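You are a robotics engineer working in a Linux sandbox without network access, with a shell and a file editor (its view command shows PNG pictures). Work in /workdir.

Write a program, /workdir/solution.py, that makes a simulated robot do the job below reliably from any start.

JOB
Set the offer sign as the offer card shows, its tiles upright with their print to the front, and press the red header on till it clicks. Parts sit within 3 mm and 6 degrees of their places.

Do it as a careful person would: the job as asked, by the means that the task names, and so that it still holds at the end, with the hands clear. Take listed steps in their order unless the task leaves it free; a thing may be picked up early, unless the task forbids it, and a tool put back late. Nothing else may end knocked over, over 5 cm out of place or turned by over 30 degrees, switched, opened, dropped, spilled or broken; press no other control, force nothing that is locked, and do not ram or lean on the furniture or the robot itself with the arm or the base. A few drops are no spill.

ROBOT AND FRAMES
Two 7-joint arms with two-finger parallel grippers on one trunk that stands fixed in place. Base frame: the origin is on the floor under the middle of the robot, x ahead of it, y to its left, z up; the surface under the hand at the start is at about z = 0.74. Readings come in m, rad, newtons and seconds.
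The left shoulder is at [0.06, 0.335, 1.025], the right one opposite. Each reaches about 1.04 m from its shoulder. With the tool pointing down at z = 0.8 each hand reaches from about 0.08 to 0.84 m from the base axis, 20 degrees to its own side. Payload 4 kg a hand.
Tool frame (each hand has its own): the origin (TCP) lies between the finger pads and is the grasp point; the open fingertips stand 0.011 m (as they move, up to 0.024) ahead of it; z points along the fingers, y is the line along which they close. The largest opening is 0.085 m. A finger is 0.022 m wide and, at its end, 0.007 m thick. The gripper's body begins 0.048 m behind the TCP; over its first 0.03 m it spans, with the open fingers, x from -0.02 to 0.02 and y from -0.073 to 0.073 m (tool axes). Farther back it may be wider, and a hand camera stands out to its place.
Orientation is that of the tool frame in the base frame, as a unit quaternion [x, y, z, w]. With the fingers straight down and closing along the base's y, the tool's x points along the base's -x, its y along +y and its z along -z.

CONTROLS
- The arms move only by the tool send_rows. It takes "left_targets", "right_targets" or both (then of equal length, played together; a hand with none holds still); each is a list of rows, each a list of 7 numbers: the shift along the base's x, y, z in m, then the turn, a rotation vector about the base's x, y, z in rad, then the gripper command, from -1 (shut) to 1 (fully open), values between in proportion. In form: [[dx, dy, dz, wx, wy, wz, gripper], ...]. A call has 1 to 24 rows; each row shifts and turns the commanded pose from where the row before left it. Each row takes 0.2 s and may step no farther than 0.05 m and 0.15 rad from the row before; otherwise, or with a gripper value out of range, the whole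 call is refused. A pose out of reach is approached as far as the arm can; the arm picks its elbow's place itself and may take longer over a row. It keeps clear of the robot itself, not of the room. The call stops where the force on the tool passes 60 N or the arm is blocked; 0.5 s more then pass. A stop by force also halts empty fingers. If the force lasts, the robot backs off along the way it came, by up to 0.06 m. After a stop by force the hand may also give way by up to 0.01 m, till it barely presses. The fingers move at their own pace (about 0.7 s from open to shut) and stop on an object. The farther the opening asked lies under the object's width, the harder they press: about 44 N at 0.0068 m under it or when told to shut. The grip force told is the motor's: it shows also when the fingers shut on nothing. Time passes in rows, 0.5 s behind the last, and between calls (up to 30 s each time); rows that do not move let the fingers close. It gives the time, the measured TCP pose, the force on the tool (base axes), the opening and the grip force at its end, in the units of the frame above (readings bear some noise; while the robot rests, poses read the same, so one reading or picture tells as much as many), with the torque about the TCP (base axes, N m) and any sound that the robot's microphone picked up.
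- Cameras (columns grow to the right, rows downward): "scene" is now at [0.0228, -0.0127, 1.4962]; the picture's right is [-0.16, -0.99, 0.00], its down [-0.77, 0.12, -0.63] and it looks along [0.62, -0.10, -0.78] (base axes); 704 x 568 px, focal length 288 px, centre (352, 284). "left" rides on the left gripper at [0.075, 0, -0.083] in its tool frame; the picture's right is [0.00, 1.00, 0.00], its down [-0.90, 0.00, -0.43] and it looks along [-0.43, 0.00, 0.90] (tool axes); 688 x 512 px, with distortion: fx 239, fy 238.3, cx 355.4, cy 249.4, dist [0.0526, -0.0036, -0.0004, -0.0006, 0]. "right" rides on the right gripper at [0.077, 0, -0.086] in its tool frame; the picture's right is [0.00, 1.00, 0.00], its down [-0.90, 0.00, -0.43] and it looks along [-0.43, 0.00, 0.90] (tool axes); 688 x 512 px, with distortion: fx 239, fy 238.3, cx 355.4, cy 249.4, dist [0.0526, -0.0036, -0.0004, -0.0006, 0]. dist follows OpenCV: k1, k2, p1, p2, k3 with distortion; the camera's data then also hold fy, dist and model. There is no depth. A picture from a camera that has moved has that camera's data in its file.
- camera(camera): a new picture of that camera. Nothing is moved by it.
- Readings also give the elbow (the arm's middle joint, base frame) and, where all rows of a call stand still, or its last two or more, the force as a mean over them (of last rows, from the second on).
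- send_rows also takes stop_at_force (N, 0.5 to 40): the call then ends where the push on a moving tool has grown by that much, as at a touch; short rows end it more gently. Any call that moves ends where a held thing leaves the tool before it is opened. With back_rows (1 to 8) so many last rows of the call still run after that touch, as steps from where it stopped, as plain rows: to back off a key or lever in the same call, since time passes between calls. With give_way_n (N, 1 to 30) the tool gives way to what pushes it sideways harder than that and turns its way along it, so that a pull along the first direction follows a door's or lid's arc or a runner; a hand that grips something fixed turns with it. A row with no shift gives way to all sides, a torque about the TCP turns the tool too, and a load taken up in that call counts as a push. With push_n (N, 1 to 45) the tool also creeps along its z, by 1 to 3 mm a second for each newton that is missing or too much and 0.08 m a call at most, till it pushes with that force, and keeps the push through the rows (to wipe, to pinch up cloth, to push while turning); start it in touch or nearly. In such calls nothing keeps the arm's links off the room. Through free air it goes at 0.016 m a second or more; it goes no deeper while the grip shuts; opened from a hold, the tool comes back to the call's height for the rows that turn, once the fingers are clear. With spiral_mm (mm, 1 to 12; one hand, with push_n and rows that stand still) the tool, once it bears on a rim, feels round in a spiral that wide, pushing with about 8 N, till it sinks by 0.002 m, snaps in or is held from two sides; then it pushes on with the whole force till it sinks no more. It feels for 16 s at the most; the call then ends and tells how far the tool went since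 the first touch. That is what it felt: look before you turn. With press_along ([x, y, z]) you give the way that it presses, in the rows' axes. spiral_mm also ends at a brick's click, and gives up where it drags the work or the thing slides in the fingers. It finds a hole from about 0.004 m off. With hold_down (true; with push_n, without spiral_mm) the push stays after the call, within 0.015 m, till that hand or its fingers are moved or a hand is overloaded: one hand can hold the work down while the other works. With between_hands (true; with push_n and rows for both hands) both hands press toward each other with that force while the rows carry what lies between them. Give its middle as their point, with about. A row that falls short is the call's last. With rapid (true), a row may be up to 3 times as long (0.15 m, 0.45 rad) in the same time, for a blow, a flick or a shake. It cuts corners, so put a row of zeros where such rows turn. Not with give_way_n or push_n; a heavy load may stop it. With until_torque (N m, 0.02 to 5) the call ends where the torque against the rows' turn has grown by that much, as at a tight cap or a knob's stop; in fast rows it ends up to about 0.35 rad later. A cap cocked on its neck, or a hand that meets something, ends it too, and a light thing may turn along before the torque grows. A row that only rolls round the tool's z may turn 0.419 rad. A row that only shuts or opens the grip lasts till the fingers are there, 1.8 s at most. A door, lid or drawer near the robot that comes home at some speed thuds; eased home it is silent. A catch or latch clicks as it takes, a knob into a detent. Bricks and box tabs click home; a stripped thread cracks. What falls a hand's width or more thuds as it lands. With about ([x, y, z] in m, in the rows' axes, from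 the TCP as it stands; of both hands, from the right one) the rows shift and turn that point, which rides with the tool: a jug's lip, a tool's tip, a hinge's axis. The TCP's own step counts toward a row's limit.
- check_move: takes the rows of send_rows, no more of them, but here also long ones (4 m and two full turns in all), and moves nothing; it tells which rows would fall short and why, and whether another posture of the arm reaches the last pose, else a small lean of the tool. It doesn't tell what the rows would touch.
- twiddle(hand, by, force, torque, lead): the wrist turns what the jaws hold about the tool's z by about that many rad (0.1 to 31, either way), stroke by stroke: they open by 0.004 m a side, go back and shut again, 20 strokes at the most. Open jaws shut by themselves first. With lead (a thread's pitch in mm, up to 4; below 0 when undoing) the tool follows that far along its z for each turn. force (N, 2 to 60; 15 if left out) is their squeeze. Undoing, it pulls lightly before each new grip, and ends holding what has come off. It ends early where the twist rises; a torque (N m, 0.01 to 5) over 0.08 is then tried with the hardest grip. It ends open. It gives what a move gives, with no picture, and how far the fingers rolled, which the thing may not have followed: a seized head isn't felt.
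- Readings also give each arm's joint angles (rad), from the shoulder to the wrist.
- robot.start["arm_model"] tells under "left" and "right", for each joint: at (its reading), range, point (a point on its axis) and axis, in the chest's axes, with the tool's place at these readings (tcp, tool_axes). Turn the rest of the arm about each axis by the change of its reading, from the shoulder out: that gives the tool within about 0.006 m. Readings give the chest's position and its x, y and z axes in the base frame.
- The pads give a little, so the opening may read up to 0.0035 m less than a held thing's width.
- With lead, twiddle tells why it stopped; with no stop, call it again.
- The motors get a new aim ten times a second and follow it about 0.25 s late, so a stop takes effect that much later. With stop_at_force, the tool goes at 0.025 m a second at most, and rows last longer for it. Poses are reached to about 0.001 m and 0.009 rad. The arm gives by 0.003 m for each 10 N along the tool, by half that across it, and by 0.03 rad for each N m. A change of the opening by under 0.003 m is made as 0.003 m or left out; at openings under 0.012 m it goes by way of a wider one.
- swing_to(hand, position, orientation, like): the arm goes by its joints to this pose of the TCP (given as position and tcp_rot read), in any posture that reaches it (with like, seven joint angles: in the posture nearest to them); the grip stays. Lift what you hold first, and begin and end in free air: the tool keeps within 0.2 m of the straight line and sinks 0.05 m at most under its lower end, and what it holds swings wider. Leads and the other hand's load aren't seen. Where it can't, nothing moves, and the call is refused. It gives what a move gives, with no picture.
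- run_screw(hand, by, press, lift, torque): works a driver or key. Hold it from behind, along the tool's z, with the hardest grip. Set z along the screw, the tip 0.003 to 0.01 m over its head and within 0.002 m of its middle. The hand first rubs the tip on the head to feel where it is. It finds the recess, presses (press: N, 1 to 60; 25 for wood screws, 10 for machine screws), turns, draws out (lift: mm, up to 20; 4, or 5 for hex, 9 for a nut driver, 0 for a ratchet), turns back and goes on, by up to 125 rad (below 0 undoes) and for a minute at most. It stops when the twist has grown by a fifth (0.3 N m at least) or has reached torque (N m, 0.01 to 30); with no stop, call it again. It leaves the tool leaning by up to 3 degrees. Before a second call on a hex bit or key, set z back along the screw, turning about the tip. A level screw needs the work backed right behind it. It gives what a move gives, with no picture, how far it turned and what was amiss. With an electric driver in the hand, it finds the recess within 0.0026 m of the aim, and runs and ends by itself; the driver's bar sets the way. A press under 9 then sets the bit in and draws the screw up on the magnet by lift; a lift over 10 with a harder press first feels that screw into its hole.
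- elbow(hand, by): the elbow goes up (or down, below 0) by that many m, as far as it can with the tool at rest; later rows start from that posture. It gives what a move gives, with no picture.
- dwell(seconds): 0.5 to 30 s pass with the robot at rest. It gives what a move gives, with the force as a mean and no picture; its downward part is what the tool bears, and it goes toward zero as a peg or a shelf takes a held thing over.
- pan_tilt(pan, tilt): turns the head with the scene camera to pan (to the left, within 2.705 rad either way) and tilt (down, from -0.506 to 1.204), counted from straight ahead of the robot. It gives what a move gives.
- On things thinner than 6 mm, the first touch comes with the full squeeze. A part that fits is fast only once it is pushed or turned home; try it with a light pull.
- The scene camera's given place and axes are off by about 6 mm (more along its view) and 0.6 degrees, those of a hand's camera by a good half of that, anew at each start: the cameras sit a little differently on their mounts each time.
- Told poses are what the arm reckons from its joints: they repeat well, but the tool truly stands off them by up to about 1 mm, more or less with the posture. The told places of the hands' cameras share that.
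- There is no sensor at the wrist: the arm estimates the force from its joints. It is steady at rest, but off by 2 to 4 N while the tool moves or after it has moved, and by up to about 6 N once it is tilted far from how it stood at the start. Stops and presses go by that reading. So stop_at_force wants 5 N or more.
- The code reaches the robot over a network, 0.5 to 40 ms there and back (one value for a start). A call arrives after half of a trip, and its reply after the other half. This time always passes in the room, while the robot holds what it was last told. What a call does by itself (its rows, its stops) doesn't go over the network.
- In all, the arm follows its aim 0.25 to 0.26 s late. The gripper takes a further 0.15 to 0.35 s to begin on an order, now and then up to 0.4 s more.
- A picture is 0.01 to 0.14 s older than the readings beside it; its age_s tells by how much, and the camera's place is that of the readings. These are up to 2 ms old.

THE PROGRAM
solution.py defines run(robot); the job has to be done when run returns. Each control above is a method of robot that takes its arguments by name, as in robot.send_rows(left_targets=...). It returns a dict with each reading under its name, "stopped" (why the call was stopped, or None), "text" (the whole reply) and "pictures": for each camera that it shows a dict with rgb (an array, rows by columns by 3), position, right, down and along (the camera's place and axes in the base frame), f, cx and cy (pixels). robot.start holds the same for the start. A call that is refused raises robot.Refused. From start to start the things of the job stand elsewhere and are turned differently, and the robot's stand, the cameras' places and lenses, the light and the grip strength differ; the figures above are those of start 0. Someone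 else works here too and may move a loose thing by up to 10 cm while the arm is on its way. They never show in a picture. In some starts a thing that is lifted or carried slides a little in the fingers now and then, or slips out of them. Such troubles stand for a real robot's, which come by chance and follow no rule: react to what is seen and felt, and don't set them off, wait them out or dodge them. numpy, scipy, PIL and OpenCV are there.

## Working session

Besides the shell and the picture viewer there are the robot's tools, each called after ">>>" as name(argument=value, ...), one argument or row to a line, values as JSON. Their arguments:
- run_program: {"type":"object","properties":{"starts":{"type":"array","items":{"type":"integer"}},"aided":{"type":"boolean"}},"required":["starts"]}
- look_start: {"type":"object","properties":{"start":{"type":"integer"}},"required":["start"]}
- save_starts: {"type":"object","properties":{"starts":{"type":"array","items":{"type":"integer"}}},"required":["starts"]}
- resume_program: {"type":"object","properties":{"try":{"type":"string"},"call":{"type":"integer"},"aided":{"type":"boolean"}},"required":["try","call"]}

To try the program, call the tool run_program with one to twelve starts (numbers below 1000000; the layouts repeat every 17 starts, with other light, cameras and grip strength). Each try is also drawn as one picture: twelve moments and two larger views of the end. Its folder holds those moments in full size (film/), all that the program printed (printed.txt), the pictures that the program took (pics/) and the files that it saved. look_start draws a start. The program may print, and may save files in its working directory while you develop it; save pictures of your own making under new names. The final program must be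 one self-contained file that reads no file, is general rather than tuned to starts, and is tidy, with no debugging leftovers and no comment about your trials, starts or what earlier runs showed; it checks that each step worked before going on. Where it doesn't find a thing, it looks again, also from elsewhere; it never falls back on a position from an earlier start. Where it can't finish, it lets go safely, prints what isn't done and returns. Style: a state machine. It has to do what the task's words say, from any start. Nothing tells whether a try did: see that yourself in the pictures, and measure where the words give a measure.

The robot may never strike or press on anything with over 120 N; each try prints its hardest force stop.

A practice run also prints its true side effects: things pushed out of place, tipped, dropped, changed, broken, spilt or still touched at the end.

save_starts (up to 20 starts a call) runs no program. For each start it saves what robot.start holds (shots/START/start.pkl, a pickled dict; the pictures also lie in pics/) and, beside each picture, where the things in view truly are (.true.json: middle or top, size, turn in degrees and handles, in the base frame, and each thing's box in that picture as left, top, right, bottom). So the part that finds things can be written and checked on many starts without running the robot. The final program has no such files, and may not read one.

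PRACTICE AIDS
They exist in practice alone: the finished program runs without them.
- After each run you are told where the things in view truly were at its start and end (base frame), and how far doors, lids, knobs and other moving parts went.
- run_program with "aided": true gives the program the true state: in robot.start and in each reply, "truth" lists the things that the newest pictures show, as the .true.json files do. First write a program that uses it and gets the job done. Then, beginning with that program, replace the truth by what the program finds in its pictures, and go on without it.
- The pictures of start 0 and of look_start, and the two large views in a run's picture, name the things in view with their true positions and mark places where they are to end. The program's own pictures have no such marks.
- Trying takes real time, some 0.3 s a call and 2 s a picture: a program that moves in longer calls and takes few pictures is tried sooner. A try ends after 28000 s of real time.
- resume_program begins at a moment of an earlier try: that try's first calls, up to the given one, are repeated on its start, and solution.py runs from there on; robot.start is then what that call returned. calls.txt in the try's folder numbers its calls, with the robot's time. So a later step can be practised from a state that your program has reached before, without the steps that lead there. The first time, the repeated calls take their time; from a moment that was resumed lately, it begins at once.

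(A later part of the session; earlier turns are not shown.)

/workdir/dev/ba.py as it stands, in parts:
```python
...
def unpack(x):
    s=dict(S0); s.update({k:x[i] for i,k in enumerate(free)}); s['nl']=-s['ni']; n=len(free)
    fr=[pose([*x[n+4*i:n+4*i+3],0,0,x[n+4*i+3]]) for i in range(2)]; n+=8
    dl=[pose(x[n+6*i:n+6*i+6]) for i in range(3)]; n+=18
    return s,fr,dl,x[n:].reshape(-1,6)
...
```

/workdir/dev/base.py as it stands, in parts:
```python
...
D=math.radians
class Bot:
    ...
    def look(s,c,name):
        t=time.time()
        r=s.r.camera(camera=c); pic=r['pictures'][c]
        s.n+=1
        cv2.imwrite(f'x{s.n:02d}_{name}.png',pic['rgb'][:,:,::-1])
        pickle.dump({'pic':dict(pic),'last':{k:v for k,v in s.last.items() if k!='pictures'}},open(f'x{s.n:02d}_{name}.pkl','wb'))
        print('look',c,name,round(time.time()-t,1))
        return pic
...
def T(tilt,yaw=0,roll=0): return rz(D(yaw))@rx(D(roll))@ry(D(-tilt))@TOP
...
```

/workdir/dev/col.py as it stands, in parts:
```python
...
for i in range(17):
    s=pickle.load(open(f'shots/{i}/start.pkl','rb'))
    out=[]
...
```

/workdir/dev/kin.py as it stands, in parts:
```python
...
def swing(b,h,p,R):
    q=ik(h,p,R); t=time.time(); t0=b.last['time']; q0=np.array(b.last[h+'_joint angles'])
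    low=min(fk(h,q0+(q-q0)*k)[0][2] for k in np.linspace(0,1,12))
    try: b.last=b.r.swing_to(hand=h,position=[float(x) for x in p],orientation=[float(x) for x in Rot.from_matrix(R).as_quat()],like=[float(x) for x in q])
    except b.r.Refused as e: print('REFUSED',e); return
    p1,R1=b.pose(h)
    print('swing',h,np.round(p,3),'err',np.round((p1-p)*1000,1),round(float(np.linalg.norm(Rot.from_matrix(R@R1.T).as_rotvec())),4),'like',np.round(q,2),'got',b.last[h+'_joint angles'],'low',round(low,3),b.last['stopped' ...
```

```bash
cd /workdir; mkdir -p src; cat > src/p1.py <<'E'
"""Sets the offer sign as the offer card shows and presses the red header on.

A pose is a 4 x 4 matrix in the base frame. A thing's own x points from its front to its back, its y to the
left as one faces its front, and its z up.
"""
import itertools
import math

import cv2
import numpy as np
from scipy import ndimage
from scipy.optimize import least_squares, linear_sum_assignment
from scipy.spatial.transform import Rotation

TABLE = 0.74
HANDS = ("left", "right")


# ---------------------------------------------------------------- poses

def placed(position, rotation=np.eye(3)):
    pose = np.eye(4)
    pose[:3, :3], pose[:3, 3] = rotation, position
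    return pose


def shift(x=0.0, y=0.0, z=0.0):
    return placed((x, y, z))


def turn(axis, angle):
    i, j = {"x": (1, 2), "y": (2, 0), "z": (0, 1)}[axis]
    pose = np.eye(4)
    pose[i, i] = pose[j, j] = math.cos(angle)
    pose[j, i], pose[i, j] = math.sin(angle), -math.sin(angle)
    return pose


def stepped(steps):
    """The pose or poses of (shift, rotation vector)."""
    steps = np.asarray(steps, float)
    poses = np.zeros(steps.shape[:-1] + (4, 4))
    poses[..., :3, :3] = Rotation.from_rotvec(steps[..., 3:]).as_matrix()
    poses[..., :3, 3], poses[..., 3, 3] = steps[..., :3], 1
    return poses


def apply(pose, points):
    return points @ np.swapaxes(pose[..., :3, :3], -1, -2) + pose[..., None, :3, 3]


def heading(pose):
    return math.atan2(-pose[0, 1], pose[1, 1])


def apart(one, other):
    """The distance and the angle between two poses."""
    return (np.linalg.norm(one[:3, 3] - other[:3, 3]),
            Rotation.from_matrix(one[:3, :3].T @ other[:3, :3]).magnitude())


def grid(*axes):
    return np.stack(np.meshgrid(*axes, indexing="ij"), -1).reshape(-1, len(axes)).astype(float)


def unit(vectors):
    return vectors / np.maximum(np.linalg.norm(vectors, axis=-1, keepdims=True), 1e-12)


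def ramp(value, low, high):
    return np.clip((value - low) / (high - low), 0, 1)


inv = np.linalg.inv


# ---------------------------------------------------------------- pictures

class View:
    """A picture, its camera's pose, and how much each pixel looks like each of the job's materials."""

    def __init__(self, picture, pose, blocked=()):
        self.picture, self.pose = picture, pose
        self.image = picture["rgb"].astype(np.float32)
        self.free = np.zeros(self.image.shape[:2], np.float32)
        self.free[4:-4, 4:-4] = 1
        for corners in blocked:
            hull = cv2.convexHull(np.clip(self.project(corners), -3000, 3000).astype(np.int32))
            cv2.fillConvexPoly(self.free, hull, 0)
        logs = np.log(cv2.GaussianBlur(self.image, (0, 0), 0.6) + 8)
        tone = np.dstack([logs[..., 0] - logs[..., 1], logs[..., 1] - logs[..., 2], logs.mean(2)])
        spots = self.project(grid(np.arange(0.3, 0.95, 0.02), np.arange(-0.6, 0.45, 0.02), [TABLE]))
        table = self.read(tone, spots[self.sees(spots)])
        red, yellow, light = np.moveaxis(tone - np.median(table[table[:, 0] <= np.median(table[:, 0])], 0), 2, 0)
        plain = ramp(red, 0.08, 0.2) * ramp(red, 0.8, 0.6) * ramp(light, -0.9, -0.55)
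        self.like = {
            "dark": ramp(light, -0.1, -0.7) * ramp(red, 0.8, 0.55) * ramp(yellow, 0.6, 0.3),
            "black": ramp(light, -0.3, -1.1) * ramp(red, 0.9, 0.7),
            "red": ramp(red, 0.5, 0.85),
            "wood": plain * ramp(yellow, 0.0, 0.12),
            "white": plain * ramp(yellow, 0.14, 0.02) * ramp(light, -0.6, -0.3),
            "yellow": plain * ramp(yellow, 0.4, 0.7),
        }

    @staticmethod
    def told(picture):
        """Where the robot says that the picture's camera is."""
        axes = np.column_stack([picture["right"], picture["down"], picture["along"]])
        return placed(picture["position"], Rotation.from_matrix(axes).as_matrix())

    @staticmethod
    def read(layer, pixels):
        flat = pixels.reshape(-1, 2)[:, ::-1].T
        if layer.ndim == 2:
            return ndimage.map_coordinates(layer, flat, order=1, mode="nearest").reshape(pixels.shape[:-1])
        return np.stack([View.read(layer[..., k], pixels) for k in range(layer.shape[2])], -1)

    def project(self, points):
        seen = (points - self.pose[:3, 3]) @ self.pose[:3, :3]
        depth = np.maximum(seen[..., 2], 1e-3)
        x, y = seen[..., 0] / depth, seen[..., 1] / depth
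        k1, k2, p1, p2, k3 = self.picture.get("dist", [0] * 5)
        r = np.minimum(x * x + y * y, 6)
        gain = 1 + r * (k1 + r * (k2 + r * k3))
        x, y = x * gain + 2 * p1 * x * y + p2 * (r + 2 * x * x), y * gain + p1 * (r + 2 * y * y) + 2 * p2 * x * y
        lens = self.picture
        return np.stack([lens["f"] * x + lens["cx"], lens.get("fy", lens["f"]) * y + lens["cy"]], -1)

    def rays(self, pixels):
        """The directions, in the base frame, in which pixels look."""
        lens = self.picture
        matrix = np.array([[lens["f"], 0, lens["cx"]], [0, lens.get("fy", lens["f"]), lens["cy"]], [0, 0, 1]])
        flat = cv2.undistortPoints(np.reshape(pixels, (-1, 1, 2)).astype(float), matrix,
                                   np.array(lens.get("dist", [0] * 5), float))[:, 0]
        return np.column_stack([flat, np.ones(len(flat))]) @ self.pose[:3, :3].T

    def sees(self, pixels):
        return self.read(self.free, pixels) > 0.99

    def edges(self, pixels, normals, material, reach):
        """For each pixel, how far along its normal the material ends, and how clearly."""
        offsets = np.arange(-reach - 2, reach + 2.01, 0.25)
        lines = pixels[:, None] + offsets[:, None] * normals[:, None]
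        aside = normals[:, None, ::-1] * [-1, 1]
        colour = np.mean([self.read(self.image, lines + k * aside) for k in (-1, 0, 1)], 0)
        slope = np.linalg.norm(ndimage.gaussian_filter1d(colour, 2.5, axis=1, order=1), axis=2)
        like = self.read(self.like[material], lines)
        before, here, after = slope[:, 7:-9], slope[:, 8:-8], slope[:, 9:-7]
        clear = (here >= before) * (here > after) * ramp(here, 0.3, 1.5) * ramp(like[:, :-16] - like[:, 16:], 0.05, 0.4)
        offsets = offsets[8:-8]
        best = np.argmax(clear * np.sqrt(here) * np.exp(-(offsets / reach) ** 2), 1)
        pick = np.arange(len(pixels)), best
        between = (before - after)[pick] / np.minimum((before - 2 * here + after)[pick], -1e-6)
        return offsets[best] + 0.125 * np.clip(between, -1, 1), clear[pick]


# ---------------------------------------------------------------- shapes, and fitting them to pictures

class Outline:
    """Edges that stand out against the background from wherever they are seen, the material to their right."""

    def __init__(self, edges):
        self.edges = np.array(edges, float)

    def samples(self, view, pose):
        """Points along the outline and the way it runs there, in the shape's own axes."""
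        ends = view.project(apply(pose, self.edges.reshape(-1, 3))).reshape(-1, 2, 2)
        counts = np.clip(np.linalg.norm(ends[:, 1] - ends[:, 0], axis=1) / 3, 0, 40).astype(int)
        shares = np.concatenate([(np.arange(count) + 1) / (count + 1) for count in counts])
        first, last = np.repeat(self.edges, counts, 0).transpose(1, 0, 2)
        return first + shares[:, None] * (last - first), unit(last - first)


class Solid(Outline):
    """Boxes, each given by its spans along x, y and z."""

    def __init__(self, *boxes):
        self.boxes = np.sort(np.array(boxes, float), 2)
        self.corners = np.array([grid(*box) for box in self.boxes])
        pairs = [(a, a + bit) for a in range(8) for bit in (1, 2, 4) if not a & bit]
        super().__init__(self.corners[:, pairs].reshape(-1, 2, 3))

    def pierced(self, eye, points):
        way = (points - eye)[:, None, :, None] + 1e-12
        depths = (self.boxes - eye[:, None]) / way
        return (depths.min(3).max(2) < depths.max(3).min(2)).any(1)

    def samples(self, view, pose):
        points, along = super().samples(view, pose)
        eye = (inv(pose) @ view.pose)[:3, 3]
        aside = 5e-5 * unit(np.cross(along, points - eye))
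        left, right = self.pierced(eye, points + aside), self.pierced(eye, points - aside)
        return points[left != right], np.where(left[:, None], -along, along)[left != right]


def traced(view, shape, pose):
    """The seen part of a shape's outline: its points, their pixels and the outward normals there."""
    points, along = shape.samples(view, pose)
    pixels = view.project(apply(pose, points))
    normals = unit(view.project(apply(pose, points + 1e-4 * along)) - pixels)[:, ::-1] * [1, -1]
    seen = view.sees(pixels)
    return points[seen], pixels[seen], normals[seen]


def probes(view, shape, pose, margin):
    """Pairs of points that lie so many pixels inside and outside a shape's outline."""
    points, along = shape.samples(view, pose)
    sight = points - (inv(pose) @ view.pose)[:3, 3]
    aside = unit(np.cross(along, sight)) * np.linalg.norm(sight, axis=1, keepdims=True) * margin / view.picture["f"]
    return np.array([points - aside, points + aside])[:, ::max(1, len(points) // 70)]


def contrast(view, material, pairs, poses):
    """For each pose, how much more the inner probes look like the material than the outer ones."""
    scores = []
    for some in np.array_split(poses, 1 + len(poses) // 2000):
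        inner, outer = (view.project(apply(some, points)) for points in pairs)
        step = view.read(view.like[material], inner) - view.read(view.like[material], outer)
        seen = view.sees(inner) & view.sees(outer)
        scores.append((step * seen).sum(1) / np.maximum(seen.sum(1), 0.7 * pairs.shape[1]))
    return np.concatenate(scores)


def hunt(view, shape, material, pose, spread, margins=(6, 4, 2.5, 1.5)):
    """The pose, within about the given spread along and about the shape's axes, at which it stands out best."""
    chance, spread = np.random.default_rng(0), np.array(spread, float)
    steps = chance.uniform(-1, 1, (2500, 6)) * spread
    best = np.zeros(6)
    for margin in margins:
        pairs = probes(view, shape, pose @ stepped(best), margin)
        if not pairs.size:
            break
        steps = steps[np.argsort(-contrast(view, material, pairs, pose @ stepped(steps)))[:20]]
        best = steps[0]
        scatter = 0.5 * steps.std(0) + 0.02 * spread
        steps = np.vstack([steps, np.repeat(steps, 35, 0) + chance.normal(size=(700, 6)) * scatter])
        steps = np.clip(steps, -spread, spread)
    return pose @ stepped(best)


def fit(views, shape, material, pose, slack, start=None, reaches=(4, 2.5, 1.5)):
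    """Moves a shape, expected within the slack of a pose, onto its outline in pictures.

    Gives the pose and the share of the outline that was found there."""
    slack, change = np.array(slack, float) + 1e-7, inv(pose) @ (pose if start is None else start)
    step = np.r_[change[:3, 3], Rotation.from_matrix(change[:3, :3]).as_rotvec()] / slack
    for reach in reaches:
        marks = []
        for view in views:
            points, pixels, normals = traced(view, shape, pose @ stepped(step * slack))
            if len(points) >= 12:
                offsets, weights = view.edges(pixels, normals, material, reach)
                marks.append((view, points, pixels + offsets[:, None] * normals, normals, weights))
        if not marks:
            return pose, 0.0
        weights = np.concatenate([mark[4] for mark in marks])

        def misses(step):
            trial = pose @ stepped(step * slack)
            return np.concatenate([((view.project(apply(trial, points)) - found) * normals).sum(1)
                                   for view, points, found, normals, _ in marks])

        def cost(step):
            miss = misses(step) * 4 / reach
            return np.r_[np.sign(miss) * np.sqrt(weights * np.log1p(miss ** 2)) * reach / 3, step]

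        step = least_squares(cost, step, diff_step=None, max_nfev=15).x
    return pose @ stepped(step * slack), float(np.mean((weights > 0.2) & (np.abs(misses(step)) < 1)))
E
cat > dev/lib.py <<'E'
import pickle,glob,json,sys,os,time
import numpy as np
np.set_printoptions(precision=4,suppress=True,linewidth=200)
for _f in sorted(glob.glob('/workdir/src/p*.py')): exec(compile(open(_f).read(),_f,'exec'))
def toolT(r,h): return placed(r[h+'_position'],Rotation.from_quat(r[h+'_tcp_rot']).as_matrix())
def draw(view,items,scale=2,gamma=.7,crop=None):
    im=(255*(view.image[:,:,::-1]/255)**gamma).astype(np.uint8); im=cv2.resize(im,None,fx=scale,fy=scale,interpolation=cv2.INTER_CUBIC); al=[]
    for sh,po in items:
        _,px,n=traced(view,sh,po)
        for u in px: cv2.circle(im,tuple(np.round((u+.5)*scale-.5).astype(int)),1,(255,0,255),-1); al.append(u)
    if crop:
        c=np.median(al,0)*scale if al else np.array(im.shape[1::-1])/2; c=np.clip(c,[crop[0]//2,crop[1]//2],[im.shape[1]-crop[0]//2,im.shape[0]-crop[1]//2]).astype(int)
        im=im[c[1]-crop[1]//2:c[1]+crop[1]//2,c[0]-crop[0]//2:c[0]+crop[0]//2]
    return im
def sheet(ims,cols,name='/workdir/pics/a.png'):
    h=max(i.shape[0] for i in ims); w=max(i.shape[1] for i in ims); W=np.zeros(((len(ims)+cols-1)//cols*h,cols*w,3),np.uint8)
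    for k,im in enumerate(ims): W[k//cols*h:k//cols*h+im.shape[0],k%cols*w:k%cols*w+im.shape[1]]=im
    cv2.imwrite(name,W)
def vec(T): return np.r_[T[:3,3],Rotation.from_matrix(T[:3,:3]).as_rotvec()]
E
python3 - <<'E'
import cv2,numpy as np
im=cv2.imread('/workdir/runs/005_start0/x03_over_right.png')[270:512,0:360]
im=(255*(im/255.)**.55).astype(np.uint8); im=cv2.resize(im,None,fx=4,fy=4,interpolation=cv2.INTER_CUBIC)
for a,b in [((263.3,321.6),(230,388.6)),((259.6,289),(264,311.6)),((242.6,285.1),(257,285.1)),((53.4,392),(4.6,434)),((121,376),(146,369)),((214,401.6),(232,461.6)),((281.6,420),(311,419.6)),((313,420),(338,426.6)),((280,421.6),(278,431.6)),((203,321.6),(183,346))]:
    cv2.line(im,(int(a[0]*4+1.5),int((a[1]-270)*4+1.5)),(int(b[0]*4+1.5),int((b[1]-270)*4+1.5)),(0,0,255),1)
for x in range(0,360,20): cv2.putText(im,str(x),(x*4,12),0,.4,(0,0,0))
for y in range(280,512,20): cv2.putText(im,str(y),(1400,(y-270)*4),0,.4,(0,0,255))
cv2.imwrite('/workdir/pics/a.png',im)
E
```

```text
(no output)
```

View /workdir/pics/a.png

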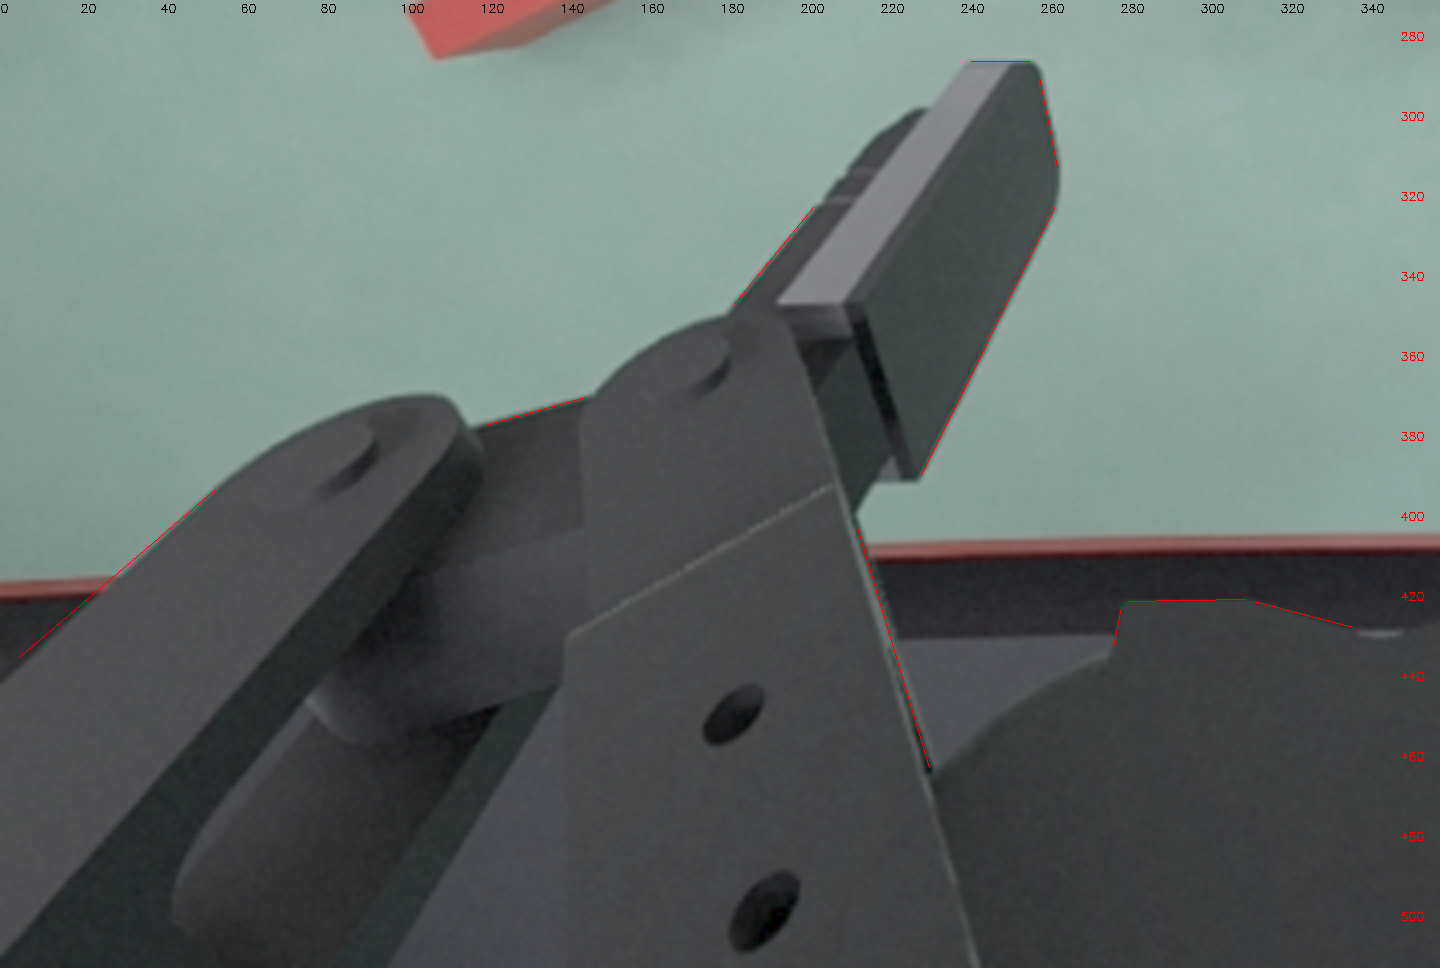

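```bash
cd /workdir; cat > dev/grip.py <<'E'
import sys; sys.path.insert(0,'dev')
from lib import *
from scipy.sparse import lil_matrix
SEG=[((4.6,434),(53.4,392),0,.0135,.002),((121,376),(146,369),0,.0075,.003),((183,346),(203,321.6),0,.0075,.003),((242.6,285.1),(257,285.1),0,.011,.0005),((259.6,289),(264,311.6),1,-.0426,.0003),((263.3,321.6),(230,388.6),1,-.0426,.0003),((214,401.6),(232,461.6),0,.0195,.004),((278,431.6),(280,421.6),2,-.05,.004),((281.6,420),(311,419.6),2,-.05,.004),((313,420),(338,426.6),2,-.051,.004)]
d=pickle.load(open('runs/005_start0/x03_over_right.pkl','rb'))
ANCH={(0,'right'):[.002,.0026,.0038,-.0016,-.0016,-.0014],(5,'right'):[.0015,-.0014,-.0012,-.0017,.004,.0015],(5,'left'):[-.0013,-.0019,.0058,.0006,-.0016,-.0007]}
M=inv(toolT(d['last'],'right'))@View.told(d['pic'])@stepped(ANCH[0,'right']); v=View(d['pic'],View.told(d['pic'])); v.pose=M
E0=[]
for a,b,ax,val,_ in SEG:
    r=v.rays(np.array([a,b])); E0.append(M[:3,3]+r*((val-M[ax,3])/r[:,ax])[:,None])
E0=np.array(E0); print((E0*1000).round(1).reshape(-1,6))
def full(E): return Outline(np.vstack([E,E[:,::-1]*[1,-1,1]]))
cams=[]
def toolview(pic,r,h):
    v=View(pic,View.told(pic)); v.pose=inv(toolT(r,h))@v.pose; return v
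for i in range(17):
    s=pickle.load(open(f'shots/{i}/start.pkl','rb'))
    for h in HANDS:
        vs=[toolview(s['pictures'][h],s,h)]
        extra={(0,'right'):['005_start0/x03_over_right'],(0,'left'):['005_start0/x02_over_left'],(5,'right'):['004_start5/x26_standR'],(5,'left'):['004_start5/x24_card']}.get((i,h),[])
        for f in extra:
            d=pickle.load(open(f'runs/{f}.pkl','rb')); vs.append(toolview(d['pic'],d['last'],h))
        for v in vs:
            v.like={'black':v.like['black']}
        cams.append(dict(key=(i,h),views=vs,told=vs[0].pose.copy()))
E=E0.copy(); ims=[]
for c in cams:
    piv=c['told']; sh=Outline(apply(inv(piv),full(E).edges))
    g=hunt(c['views'][0],sh,'black',piv,[.01,.01,.012,.012,.012,.012],(8,5,3,2))
    g,q=fit(c['views'],sh,'black',piv,[.004]*3+[.007]*3,g,(5,3,2))
    c['d']=vec(inv(g)@piv); print(c['key'],c['d']*1000,round(q,2),c['told'][:3,3]*1000)
    if len(ims)<8: ims.append(draw(c['views'][0],[(sh,g)],1)[250:])
sheet(ims,2)
for it in range(3):
    obs=[]
    for k,c in enumerate(cams):
        for v in c['views']:
            v.pose=c['told']@stepped(c['d']); F=full(E).edges; ei=[];ts=[]
            for j,e in enumerate(F):
                n=int(np.linalg.norm(np.diff(v.project(e),axis=0))/3); ei+=[j]*n; ts+=list((np.arange(n)+1)/(n+1))
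            ei=np.array(ei); ts=np.array(ts)[:,None]; P=F[ei,0]*(1-ts)+F[ei,1]*ts; px=v.project(P); n=unit(v.project(P+1e-4*unit(F[ei,1]-F[ei,0]))-px)[:,::-1]*[1,-1]
            ok=v.sees(px); off,w=v.edges(px[ok],n[ok],'black',2.5); obs.append((k,v,ei[ok],ts[ok],px[ok]+off[:,None]*n[ok],n[ok],w))
    def res(x,raw=False):
        E=x[:60].reshape(-1,2,3); F=full(E).edges; D=x[60:].reshape(-1,6); r=[]
        for k,v,ei,ts,q,n,w in obs:
            v.pose=cams[k]['told']@stepped(D[k]); m=((v.project(F[ei,0]*(1-ts)+F[ei,1]*ts)-q)*n).sum(1)
            r.append(m[w>.5] if raw else np.sign(m)*np.sqrt(w*np.log1p((m/.4)**2))*.6)
        if raw: return r
        pr=[((E-E0)/.004).ravel()]+[(E[j,:,s[2]]-s[3])/s[4] for j,s in enumerate(SEG)]+[(D/([.0035]*3+[.006]*3)).ravel()]
        for k,c in enumerate(cams):
            if c['key'] in ANCH: pr.append((D[k]-ANCH[c['key']])/([.0004]*3+[.001]*3))
        return np.concatenate(r+pr)
    x=np.r_[E.ravel(),np.array([c['d'] for c in cams]).ravel()]
    x=least_squares(res,x,x_scale=.001,max_nfev=8).x; E=x[:60].reshape(-1,2,3)
    for c,dd in zip(cams,x[60:].reshape(-1,6)): c['d']=dd
    print('median',np.median(np.abs(np.concatenate(res(x,True)))))
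print((E*1000).round(2).reshape(-1,6)); D=x[60:].reshape(-1,6)*1000; print(D.mean(0),D.std(0))
for c in cams:
    if c['key'] in ANCH: print(c['key'],c['d']*1000,np.array(ANCH[c['key']])*1000)
np.save('dev/gripE.npy',E)
E
time python3 dev/grip.py
```

```text
[[ 13.5 -73.5 -50.   13.5 -74.  -41. ]
 [  7.5 -67.9 -32.7   7.5 -62.7 -30.6]
 [  7.5 -57.4 -22.1   7.5 -57.6 -10.5]
 [ 11.  -50.4   9.   11.  -44.    9. ]
 [  9.7 -42.6   7.8  -3.2 -42.6   7.7]
 [ -7.  -42.6   5.1  -7.6 -42.6 -27.1]
 [ 19.5 -30.  -48.8  19.5 -21.  -59.3]
 [ 10.3 -16.8 -50.   14.  -15.9 -50. ]
 [ 14.6 -15.5 -50.   14.6  -8.9 -50. ]
 [ 16.2  -8.2 -51.   13.8  -2.7 -51. ]]
(0, 'left') [  0.6568  -3.9259 -13.0031  -3.8819 -20.7035  -4.1563] 0.4 [ 74.9  -0.4 -82.8]
(0, 'right') [ 0.7081  0.6692  1.6588  0.575   4.4257 -5.5533] 0.25 [ 76.3   0.9 -86. ]
(1, 'left') [-3.4978 -0.1801 -8.1857  0.0016  9.2176  3.4725] 0.6 [ 77.1   0.7 -86. ]
(1, 'right') [  5.1262  -1.7862  -2.335  -14.5954 -15.6898   0.1936] 0.66 [ 77.5  -0.3 -85.7]
(2, 'left') [-1.5407  2.2482 -6.104   0.2812 13.3141  4.5447] 0.65 [ 77.4   0.6 -86. ]
(2, 'right') [ 2.4821  1.1303 -3.4352 12.1076 -6.5516 -3.5495] 0.62 [ 77.5288  -0.5288 -85.6565]
(3, 'left') [ 1.2736 -3.0349 -3.1809  7.5009  7.6633 11.0141] 0.61 [ 76.6986  -0.7534 -86.1   ]
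(3, 'right') [  3.6311  -3.1621   4.6581 -12.1636  -6.275   -2.8129] 0.53 [ 75.9284   0.2716 -85.8517]
(4, 'left') [-3.4074 -2.8115  0.0406  4.0314  1.0166 -4.3755] 0.39 [ 77.4715   0.5548 -86.1452]
(4, 'right') [ 3.118  -1.3933 -2.086   2.9282 -3.8388  3.7076] 0.61 [ 77.4  -0.4 -85.5]
(5, 'left') [ -0.1775  -4.6142   3.7392 -11.5201  -9.5643   0.1691] 0.39 [ 76.1026  -0.4956 -85.9   ]
(5, 'right') [ 0.6376 -2.5272 -3.4238  5.5803 11.5856  5.6809] 0.44 [ 75.8994   0.3518 -85.7   ]
(6, 'left') [ 2.1307 -2.4302 -2.3486  7.9655  6.5687  6.346 ] 0.62 [ 77.4287  -0.1165 -85.8548]
(6, 'right') [  4.1231  -2.2688   0.0397 -15.6169  -6.3887   5.2198] 0.69 [ 76.9  -1.3 -85.9]
(7, 'left') [ 0.1109 -4.7752 -3.6873  2.6713  8.1932  0.1293] 0.62 [ 77.3  -0.8 -86.3]
(7, 'right') [ 0.6656  0.5356  0.5083  0.1409 -9.6847 -8.9786] 0.6 [ 76.4286  -0.3286 -85.7539]
(8, 'left') [ 0.8603 -1.3572 -4.7168  2.0669 10.905  -2.9478] 0.58 [ 77.4986   0.755  -85.9   ]
(8, 'right') [  3.0073  -1.3892  -6.0351   3.3999 -13.1686  -1.8335] 0.64 [ 77.6014  -0.6448 -85.4   ]
(9, 'left') [ 1.4661  0.8008  1.4534  9.0901  8.4084 -2.6066] 0.52 [ 76.7988   0.6536 -86.3   ]
(9, 'right') [-0.6071 -4.2646 -0.0892 17.406  -4.6797  1.3998] 0.67 [ 77.629    0.371  -85.5549]
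(10, 'left') [-1.9425 -5.7602  5.3321 -7.5459  5.9667  1.2329] 0.54 [ 76.6261   0.8813 -86.1552]
(10, 'right') [ 0.1412 -1.1221  0.6499  8.4721 -5.2391  7.0459] 0.65 [ 77.9   0.1 -85.9]
(11, 'left') [-0.38    2.1928  4.8516 10.3861  4.8299  5.2109] 0.53 [ 77.1709   0.6819 -86.0472]
(11, 'right') [  1.4094  -1.6252  -3.8248  -6.3022 -14.0019  -3.3368] 0.64 [ 77.4  -0.3 -85.9]
(12, 'left') [ -4.3252  -4.6845   1.0072 -20.8738   9.8194  -3.4732] 0.58 [ 75.7273   0.2795 -86.1522]
(12, 'right') [-1.4474 -1.2823 -3.9301  8.6621 -8.0266 -3.5453] 0.65 [ 76.9983   1.0972 -85.7966]
(13, 'left') [ -3.3147   3.7544   9.1249 -17.6229   9.6931   0.0218] 0.58 [ 78.5  -0.5 -85.2]
(13, 'right') [ -0.6968   0.7065 -10.3876   4.4482 -14.2163  -1.5792] 0.66 [ 76.2706   0.8    -85.2476]
(14, 'left') [ 0.5413 -3.4501 -4.9593  3.5829  3.2672 -0.4516] 0.61 [ 77.6006  -0.2448 -86.1   ]
(14, 'right') [  1.7995  -1.5795  -8.4445   5.4672 -10.4256  -4.5148] 0.68 [ 77.1022  -1.1168 -85.4978]
(15, 'left') [-3.6209 -0.0369 -0.5532 -0.3337  1.2569  4.1275] 0.54 [ 76.9   0.8 -85.9]
(15, 'right') [  1.0002  -5.1644  -5.9094 -13.4533 -10.3149   4.4296] 0.69 [ 77.6004  -0.1448 -85.9   ]
(16, 'left') [-1.3991  1.1447  0.179   7.4235  7.8337  0.8304] 0.54 [ 75.9991  -0.2128 -85.8006]
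(16, 'right') [ -1.4932  -0.9521   2.0877   4.0512 -14.9749  -4.5755] 0.62 [ 76.7697   0.9534 -85.6466]
median 0.09272555869773919
median 0.09822719674678804
median 0.09161063467395678
[[ 12.33 -72.   -49.47  12.41 -73.05 -40.72]
 [  7.27 -68.   -33.54   7.35 -62.94 -31.8 ]
 [  7.67 -55.22 -22.37   7.47 -55.3  -10.52]
 [ 10.93 -50.29   7.45  10.94 -43.86   8.08]
 [  9.58 -42.48  11.01  -3.47 -42.49  11.47]
 [-10.85 -42.49   4.52 -10.65 -42.37 -27.94]
 [ 16.55 -30.02 -47.75  16.36 -20.52 -58.85]
 [ 10.65 -14.75 -49.56  13.99 -14.6  -50.17]
 [  9.99 -15.74 -47.9   10.05  -9.13 -47.92]
 [ 16.26  -8.14 -50.98  14.07  -2.6  -50.75]]
[ 0.0356  0.1352  0.2465 -1.2939  0.3355  0.283 ] [2.1726 2.1908 4.7054 3.0503 3.4296 3.921 ]
(0, 'right') [ 1.6455  2.1874  4.0458 -1.5578 -1.6784 -1.3005] [ 2.   2.6  3.8 -1.6 -1.6 -1.4]
(5, 'left') [-0.9627 -2.0227  5.2777  1.5057  1.0116 -3.0003] [-1.3 -1.9  5.8  0.6 -1.6 -0.7]
(5, 'right') [ 1.1137 -1.3113 -1.358  -1.3463  3.868   2.3676] [ 1.5 -1.4 -1.2 -1.7  4.   1.5]
real	0m28.380s
user	0m33.930s
sys	0m0.704s
```

```bash
cd /workdir; python3 - <<'E'
s=open('dev/grip.py').read()
s=s.replace("((278,431.6),(280,421.6),2,-.05,.004),((281.6,420),(311,419.6),2,-.05,.004),((313,420),(338,426.6),2,-.051,.004)]","((278,431.6),(280,421.6),0,.01,.003),((281.6,420),(311,419.6),2,-.048,.0005),((313,420),(338,426.6),0,.01,.003)]")
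s=s.replace("E0=np.array(E0);","E0=np.array(E0); E1=np.load('dev/gripE.npy'); E0[:7]=E1[:7]; E0[8]=E1[8]; E0[7]=[[.01,-.0163,-.0502],[.01,-.0163,-.0485]]; E0[9]=[[.01,-.0082,-.0481],[.01,-.002,-.0495]];")
s=s.replace("g=hunt(c['views'][0],sh,'black',piv,[.01,.01,.012,.012,.012,.012],(8,5,3,2))","g=hunt(c['views'][0],sh,'black',piv,[.008,.008,.014,.004,.004,.01],(8,5,3,2))")
s=s.replace("[.004]*3+[.007]*3,g,(5,3,2)","[.0025,.0025,.005]+[.004]*3,g,(5,3,2,1.5)").replace("[.0035]*3+[.006]*3","[.0025,.0025,.005]+[.004]*3")
s=s.replace("c['d']=vec(inv(g)@piv);","c['d']=vec(inv(g)@piv); c['d0']=c['d'];").replace("print(c['key'],c['d']*1000,round(q,2),c['told'][:3,3]*1000)","c['q']=q")
s+="\nfor c in cams: print(c['key'],round(c['q'],2),((c['d0']-c['d'])*1000).round(1))\n"
open('dev/grip.py','w').write(s)
E
time python3 dev/grip.py
```

```text
[[ 12.3 -72.  -49.5  12.4 -73.  -40.7]
 [  7.3 -68.  -33.5   7.3 -62.9 -31.8]
 [  7.7 -55.2 -22.4   7.5 -55.3 -10.5]
 [ 10.9 -50.3   7.4  10.9 -43.9   8.1]
 [  9.6 -42.5  11.   -3.5 -42.5  11.5]
 [-10.8 -42.5   4.5 -10.6 -42.4 -27.9]
 [ 16.6 -30.  -47.8  16.4 -20.5 -58.8]
 [ 10.  -16.3 -50.2  10.  -16.3 -48.5]
 [ 10.  -15.7 -47.9  10.   -9.1 -47.9]
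 [ 10.   -8.2 -48.1  10.   -2.  -49.5]]
median 0.09370664615190716
median 0.09761476318489981
median 0.09438046953090895
[[ 12.16 -72.14 -49.21  12.28 -73.18 -40.22]
 [  7.55 -67.84 -33.8    7.08 -63.11 -31.67]
 [  7.46 -55.32 -22.28   7.59 -55.2  -10.46]
 [ 10.98 -50.29   7.28  10.97 -43.85   8.06]
 [  9.61 -42.53  11.15  -3.38 -42.53  11.62]
 [-10.96 -42.52   4.35 -10.81 -42.44 -27.99]
 [ 16.5  -30.36 -47.34  16.47 -20.76 -58.55]
 [  9.49 -15.41 -50.03   9.69 -15.37 -48.51]
 [  9.93 -15.57 -47.87  10.04  -9.03 -47.92]
 [  9.93  -8.02 -47.81   9.81  -1.88 -49.4 ]]
[ 0.024   0.1957  0.2987 -0.8658  0.4271  0.2265] [2.2134 2.1757 4.7258 2.699  3.0755 3.8818]
(0, 'right') [ 1.6592  2.2476  4.1018 -1.2434 -1.7071 -1.2401] [ 2.   2.6  3.8 -1.6 -1.6 -1.4]
(5, 'left') [-0.9329 -2.0006  5.3105  1.4791  0.7742 -3.0994] [-1.3 -1.9  5.8  0.6 -1.6 -0.7]
(5, 'right') [ 1.1016 -1.2572 -1.3239 -1.1191  3.9337  2.2595] [ 1.5 -1.4 -1.2 -1.7  4.   1.5]
(0, 'left') 0.51 [-0.1  0.1 -0.1  1.8  0.9 -0.6]
(0, 'right') 0.42 [-1.  -0.2 -0.5 -0.2  8.1 -4.4]
(1, 'left') 0.75 [-0.  -0.1 -0.  -0.5  0.  -0.2]
(1, 'right') 0.79 [-0.   0.  -0.1  0.4  0.4  0.1]
(2, 'left') 0.83 [ 0.  -0.  -0.1  0.3 -0.1  0.1]
(2, 'right') 0.84 [ 0.  -0.  -0.  -0.1 -0.   0.1]
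(3, 'left') 0.8 [ 0.  -0.  -0.1  0.  -0.2 -0. ]
(3, 'right') 0.84 [-0.  -0.1 -0.  -0.3  0.1 -0. ]
(4, 'left') 0.79 [ 0.1  0.  -0.1  0.5 -0.7  0.3]
(4, 'right') 0.82 [ 0.  -0.  -0.  -0.1 -0.1 -0.1]
(5, 'left') 0.46 [-0.2  0.1 -0.1  2.   1.8  0.2]
(5, 'right') 0.57 [ 0.   0.  -0.1  1.   0.1  0.8]
(6, 'left') 0.8 [-0.  -0.  -0.1 -0.1  0.1  0.2]
(6, 'right') 0.81 [-0.   0.  -0.1  0.2  0.1 -0.1]
(7, 'left') 0.82 [-0.  -0.  -0.1  0.1  0.   0. ]
(7, 'right') 0.83 [-0.  -0.  -0.  -0.2  0.1  0.1]
(8, 'left') 0.79 [ 0.  -0.  -0.1  0.  -0.1  0.1]
(8, 'right') 0.82 [-0.   0.  -0.1  0.4  0.2  0.1]
(9, 'left') 0.78 [-0.  -0.  -0.1  0.3  0.   0.1]
(9, 'right') 0.91 [-0.  -0.  -0.  -0.3  0.2  0.1]
(10, 'left') 0.78 [-0.  -0.1 -0.  -0.4  0.2 -0. ]
(10, 'right') 0.89 [-0.  -0.1 -0.  -0.2  0.  -0.1]
(11, 'left') 0.68 [ 0.  -0.  -0.  -0.1 -0.1  0.2]
(11, 'right') 0.78 [-0.   0.1 -0.1  1.8  0.4 -0.2]
(12, 'left') 0.79 [-0.  -0.  -0.1  0.1  0.1 -0. ]
(12, 'right') 0.84 [-0.  -0.1 -0.  -0.3  0.1 -0. ]
(13, 'left') 0.81 [ 0.   0.1 -0.1  1.7 -0.2  0.4]
(13, 'right') 0.87 [-0.  -0.  -0.1 -0.3  0.3 -0. ]
(14, 'left') 0.81 [-0.  -0.  -0.  -0.   0.3  0.1]
(14, 'right') 0.91 [-0.  -0.  -0.  -0.2  0.2  0.2]
(15, 'left') 0.82 [-0.  -0.1 -0.  -0.3  0.4  0. ]
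(15, 'right') 0.75 [-0.  -0.  -0.1 -0.1  0.2  0.1]
(16, 'left') 0.87 [-0.  -0.1 -0.  -0.6  0.2  0.1]
(16, 'right') 0.82 [ 0.  -0.  -0.1  0.1 -0.1  0.1]
real	0m26.683s
user	0m32.155s
sys	0m0.615s
```

View /workdir/pics/a.png

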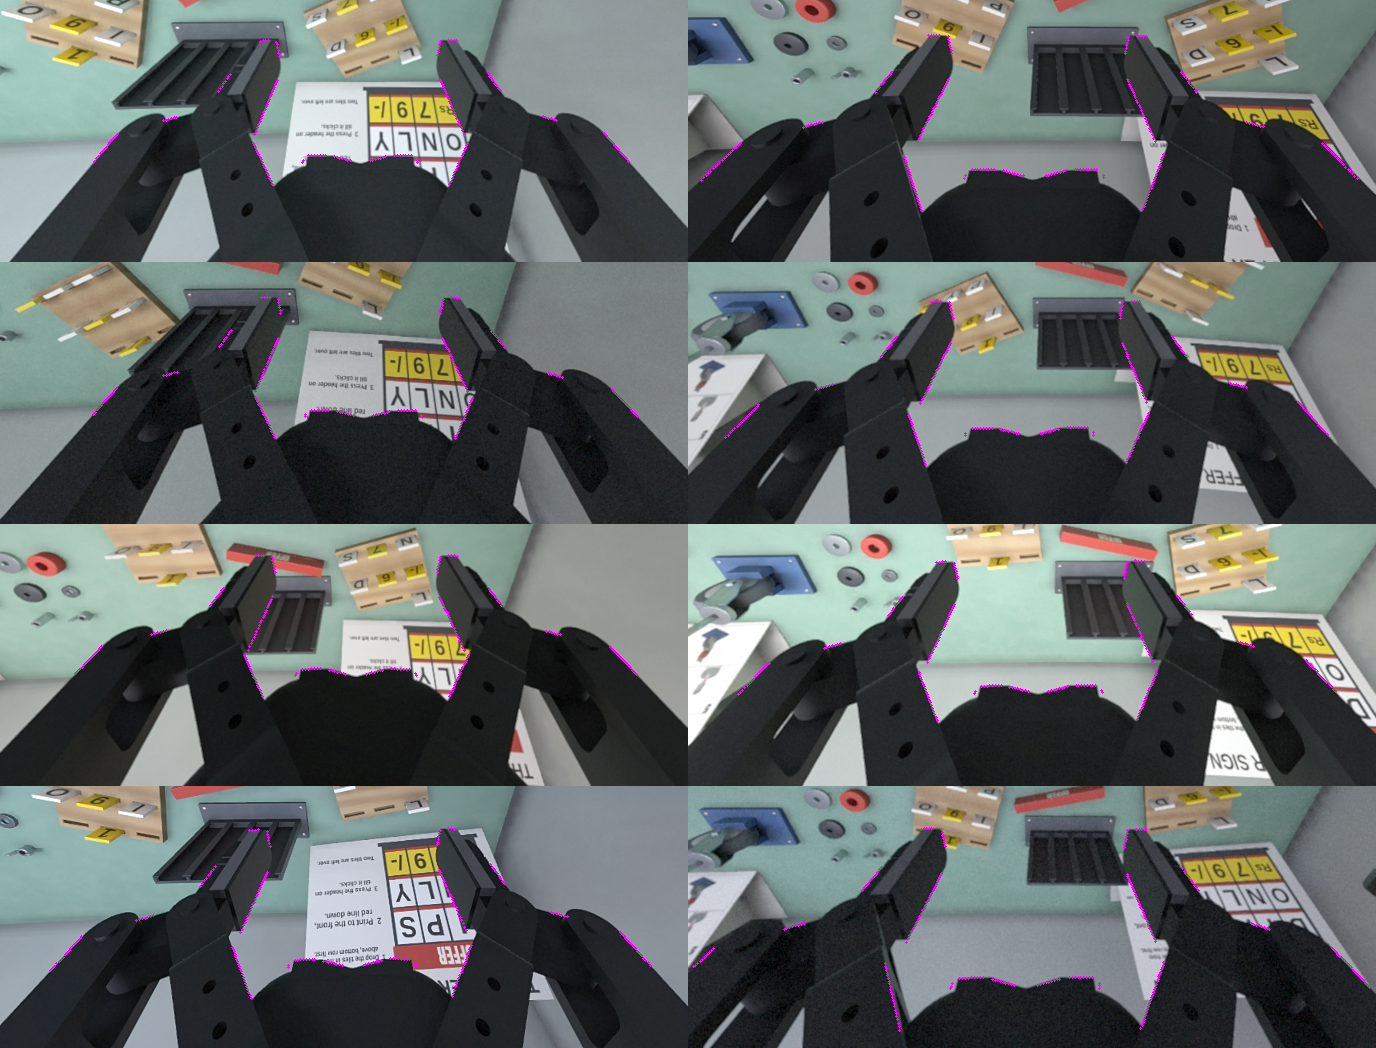

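```bash
cd /workdir; python3 - <<'E'
import re,numpy as np
n=0
for l in open('runs/005_start0/printed.txt'):
    m=re.match(r"move (\w+) \[(.*?)\] -> \[(.*?)\] ang (\S+) F (\[.*?\]) gap (\S+) (.*?) \[",l)
    if m:
        a=np.array(m[2].split(),float); b=np.array(m[3].split(','),float); print(m[1][0],a,((b-a)*1000).round(1),m[4],m[5],m[7][:20]); n+=1
        if n>54: break
E
python3 - <<'E'
import sys; sys.path.insert(0,'/workdir/dev'); import os; os.chdir('/workdir')
import ba,numpy as np
s,fr,dl,pv=ba.unpack(np.load('dev/ba.npy')); print({k:round(float(v)*1000,2) for k,v in s.items()}); print([f[:3,3] for f in fr])
E
tail -5 runs/005_start0/calls.txt | cut -c1-300
```

```text
{'Wb': 119.77, 'Df': 50.26, 'Db': 50.29, 'tb': 6.34, 'Wf': 105.58, 'hs': 20.55, 'nb': 8.95, 'nf': -8.24, 'H': 174.45, 'Hl': 174.61, 'ni': 4.65, 'nl': -4.65, 'pitch': 51.31, 'wl': 7.22, 'wo': 95.53, 'td': 1.54, 'Wi': 101.16}
[array([ 0.7712, -0.059 ,  0.7407]), array([ 0.6707, -0.1098,  0.7402])]
228 357.5 s send_rows
229 358.2 s send_rows
230 364.9 s swing_to
231 364.9 s camera
232 364.9 s cameraTraceback (most recent call last):
  File "<stdin>", line 6, in <module>
ValueError: could not convert string to float: ' 0.496  -0.4126  0.8454'
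```

```bash
cd /workdir; python3 - <<'E'
import re,numpy as np
n=0
for l in open('runs/005_start0/printed.txt'):
    m=re.match(r"move (\w+) \[(.*?)\] -> \[(.*?)\] ang (\S+) F (\[.*?\]) gap (\S+) (.*?) \[",l)
    if m:
        a=np.array(m[2].split(),float); b=np.array(m[3].split(','),float); print(m[1][0],a,((b-a)*1000).round(1),m[4],m[5],m[7][:20]); n+=1
        if n>59: break
E
```

```text
Traceback (most recent call last):
  File "<stdin>", line 6, in <module>
ValueError: could not convert string to float: ' 0.496  -0.4126  0.8454'
```

```bash
cd /workdir; python3 - <<'E'
import re,numpy as np
n=0
for l in open('runs/005_start0/printed.txt'):
    m=re.match(r"move (\w+) \[(.*?)\] -> \[(.*?)\] ang (\S+) F (\[.*?\]) gap (\S+) (.*?) \[",l)
    if m:
        a=np.array(m[2].split(),float); b=np.array(m[3].split(),float); print(m[1][0],a,((b-a)*1000).round(1),m[4],m[5],m[7][:20]); n+=1
        if n>49: break
E
```

```text
r [ 0.4959 -0.4126  0.8454] [0.1 0.  0. ] 0.0045 [2.6, -0.2, -0.5] None
r [ 0.4959 -0.4126  0.7954] [ 0.5 -0.4 -0.3] 0.0055 [1.3, -0.9, -0.9] None
r [ 0.4964 -0.413   0.7951] [-0.2  0.4  0.4] 0.0071 [1.5, 1.0, 0.1] None
r [ 0.4959 -0.4126  0.8254] [ 0.  -0.1  0.5] 0.0044 [1.8, -0.2, -0.6] None
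r [ 0.4959 -0.4126  0.9954] [-1.1 -0.3 -0.9] 0.0043 [2.0, -0.6, -1.2] None
r [ 0.6673 -0.0329  0.9724] [-0.1 -0.2  0.9] 0.0066 [2.0, -0.9, 0.8] None
r [ 0.6673 -0.0329  0.9724] [-0.4  0.2 -1.4] 0.0085 [2.1, -0.7, -2.5] None
r [ 0.6673 -0.0329  0.9444] [-0.4 -0.1  0.2] 0.0029 [-0.3, -0.2, 0.7] None
r [ 0.6669 -0.033   0.9446] [ 0.4 -0.4  0.3] 0.0051 [0.3, 0.4, -0.4] None
r [ 0.6673 -0.0329  0.9944] [-0.8  0.1  0.2] 0.0038 [1.6, 1.3, -1.4] None
l [0.5602 0.1528 0.8445] [ 0.   0.  -0.1] 0.0048 [-0.6, 2.0, 2.5] None
l [0.5602 0.1528 0.7945] [-0.2  0.1  0.2] 0.0048 [-0.6, 1.7, 3.5] None
l [0.56   0.1529 0.7947] [0.  0.1 0.2] 0.0092 [-0.3, 2.0, 2.9] None
l [0.5602 0.1528 0.8245] [-0.5 -0.7  0.2] 0.0075 [0.9, 1.7, 2.9] None
l [0.5602 0.1528 0.9945] [ 1.4 -0.3 -1. ] 0.0065 [-0.1, 2.1, 3.4] None
l [ 0.6654 -0.0842  0.9715] [-0.6  0.3 -0.3] 0.0062 [0.1, 1.1, 2.6] None
l [ 0.6654 -0.0842  0.9715] [0.5 0.3 0. ] 0.0053 [-0.1, 1.3, 2.1] None
l [ 0.6654 -0.0842  0.9435] [-0.5 -0.3 -0.7] 0.0064 [0.1, 1.7, 2.9] None
l [ 0.6649 -0.0845  0.9428] [0.  0.1 0. ] 0.0 [-0.1, 2.1, 3.0] None
l [ 0.6654 -0.0842  0.9935] [-0.6  0.2  0.1] 0.0046 [-0.3, 1.7, 1.5] None
r [ 0.6002 -0.3838  0.8445] [0.4 0.1 0.3] 0.0032 [1.4, -0.6, -0.4] None
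r [ 0.6002 -0.3838  0.7945] [ 0.2 -0.1 -0.4] 0.0091 [1.3, -0.7, -1.6] None
r [ 0.6004 -0.3839  0.7941] [-0.2  0.   0.1] 0.0 [1.2, -0.8, -1.7] None
r [ 0.6002 -0.3838  0.8245] [0.1 0.3 0.5] 0.0061 [1.3, 0.3, -2.1] None
r [ 0.6002 -0.3838  0.9945] [-0.8 -0.3 -0.4] 0.0017 [1.1, -0.1, -0.9] None
r [ 0.6654 -0.1354  0.9715] [ 0.4 -1.3  0.9] 0.0077 [1.2, -0.2, -1.3] None
r [ 0.6654 -0.1354  0.9715] [-0.2 -0.4 -0.3] 0.0053 [2.8, -0.3, -1.0] None
r [ 0.6654 -0.1354  0.9435] [-0.2  0.4 17.9] 0.0073 [2.6, -1.6, -0.3] stopped in row 5 (ri
r [ 0.6652 -0.135   0.9614] [ 0.9 -0.3  0. ] 0.0 [2.3, -1.3, 0.3] None
r [ 0.6654 -0.1354  0.9935] [-0.3  0.4 -0.5] 0.003 [1.6, -1.3, 0.0] None
l [0.6072 0.2528 0.8445] [0.  0.  0.5] 0.0041 [0.6, 1.3, 3.5] None
l [0.6072 0.2528 0.7945] [-0.4 -0.2 -0.6] 0.0024 [1.1, 1.9, 2.4] None
l [0.6068 0.2526 0.7939] [-0.2  0.1  0.7] 0.002 [0.7, 0.6, 2.4] None
l [0.6072 0.2528 0.8245] [0.1 0.1 0.1] 0.0021 [0.8, 0.4, 2.7] None
l [0.6072 0.2528 0.9945] [ 0.8  0.1 -0.9] 0.0048 [0.1, 1.6, 2.5] None
l [ 0.6654 -0.1867  0.9715] [ 0.1 -0.4  2. ] 0.003 [-0.9, 1.6, 5.2] None
l [ 0.6654 -0.1867  0.9715] [ 0.1  0.2 -2.6] 0.0084 [0.4, 2.1, 2.6] None
l [ 0.6654 -0.1867  0.9435] [-0.7 -0.2  0.7] 0.0061 [2.3, -2.0, 3.7] None
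l [ 0.6647 -0.1869  0.9442] [ 0.3  1.  -0.9] 0.0085 [2.8, 0.9, 3.9] None
l [ 0.6654 -0.1867  0.9935] [-0.1 -0.4  1.2] 0.0046 [2.0, 0.8, 2.6] None
r [ 0.5712 -0.4468  0.8445] [-0.5  0.3  0. ] 0.0027 [1.5, -0.8, 0.6] None
r [ 0.5712 -0.4468  0.7945] [ 0.2 -0.5 -0.5] 0.0027 [1.4, 0.6, -1.1] None
r [ 0.5714 -0.4473  0.794 ] [-0.1 -0.1  0.7] 0.0084 [1.7, -0.9, -0.4] None
r [ 0.5712 -0.4468  0.8245] [ 0.5  0.2 -0.1] 0.0028 [1.5, -0.2, -0.1] None
r [ 0.5712 -0.4468  0.9945] [-0.8  1.1 -0.2] 0.003 [1.3, 0.4, 0.0] None
r [ 0.6654 -0.0329  0.9715] [-0.2 -2.3  0.6] 0.0053 [2.2, 0.1, -1.2] None
r [ 0.6654 -0.0329  0.9715] [ 0.6  0.9 -0.3] 0.0049 [0.8, -1.1, -0.4] None
r [ 0.6654 -0.0329  0.9435] [-0.7  0.7 19.5] 0.0065 [2.0, -1.2, 1.0] stopped in row 4 (ri
r [ 0.6647 -0.0322  0.963 ] [ 0.   0.  -0.1] 0.0087 [3.1, -1.4, 0.3] None
r [ 0.6654 -0.0329  0.9935] [0.7 0.2 0.3] 0.0064 [1.2, -0.7, -0.6] None
```

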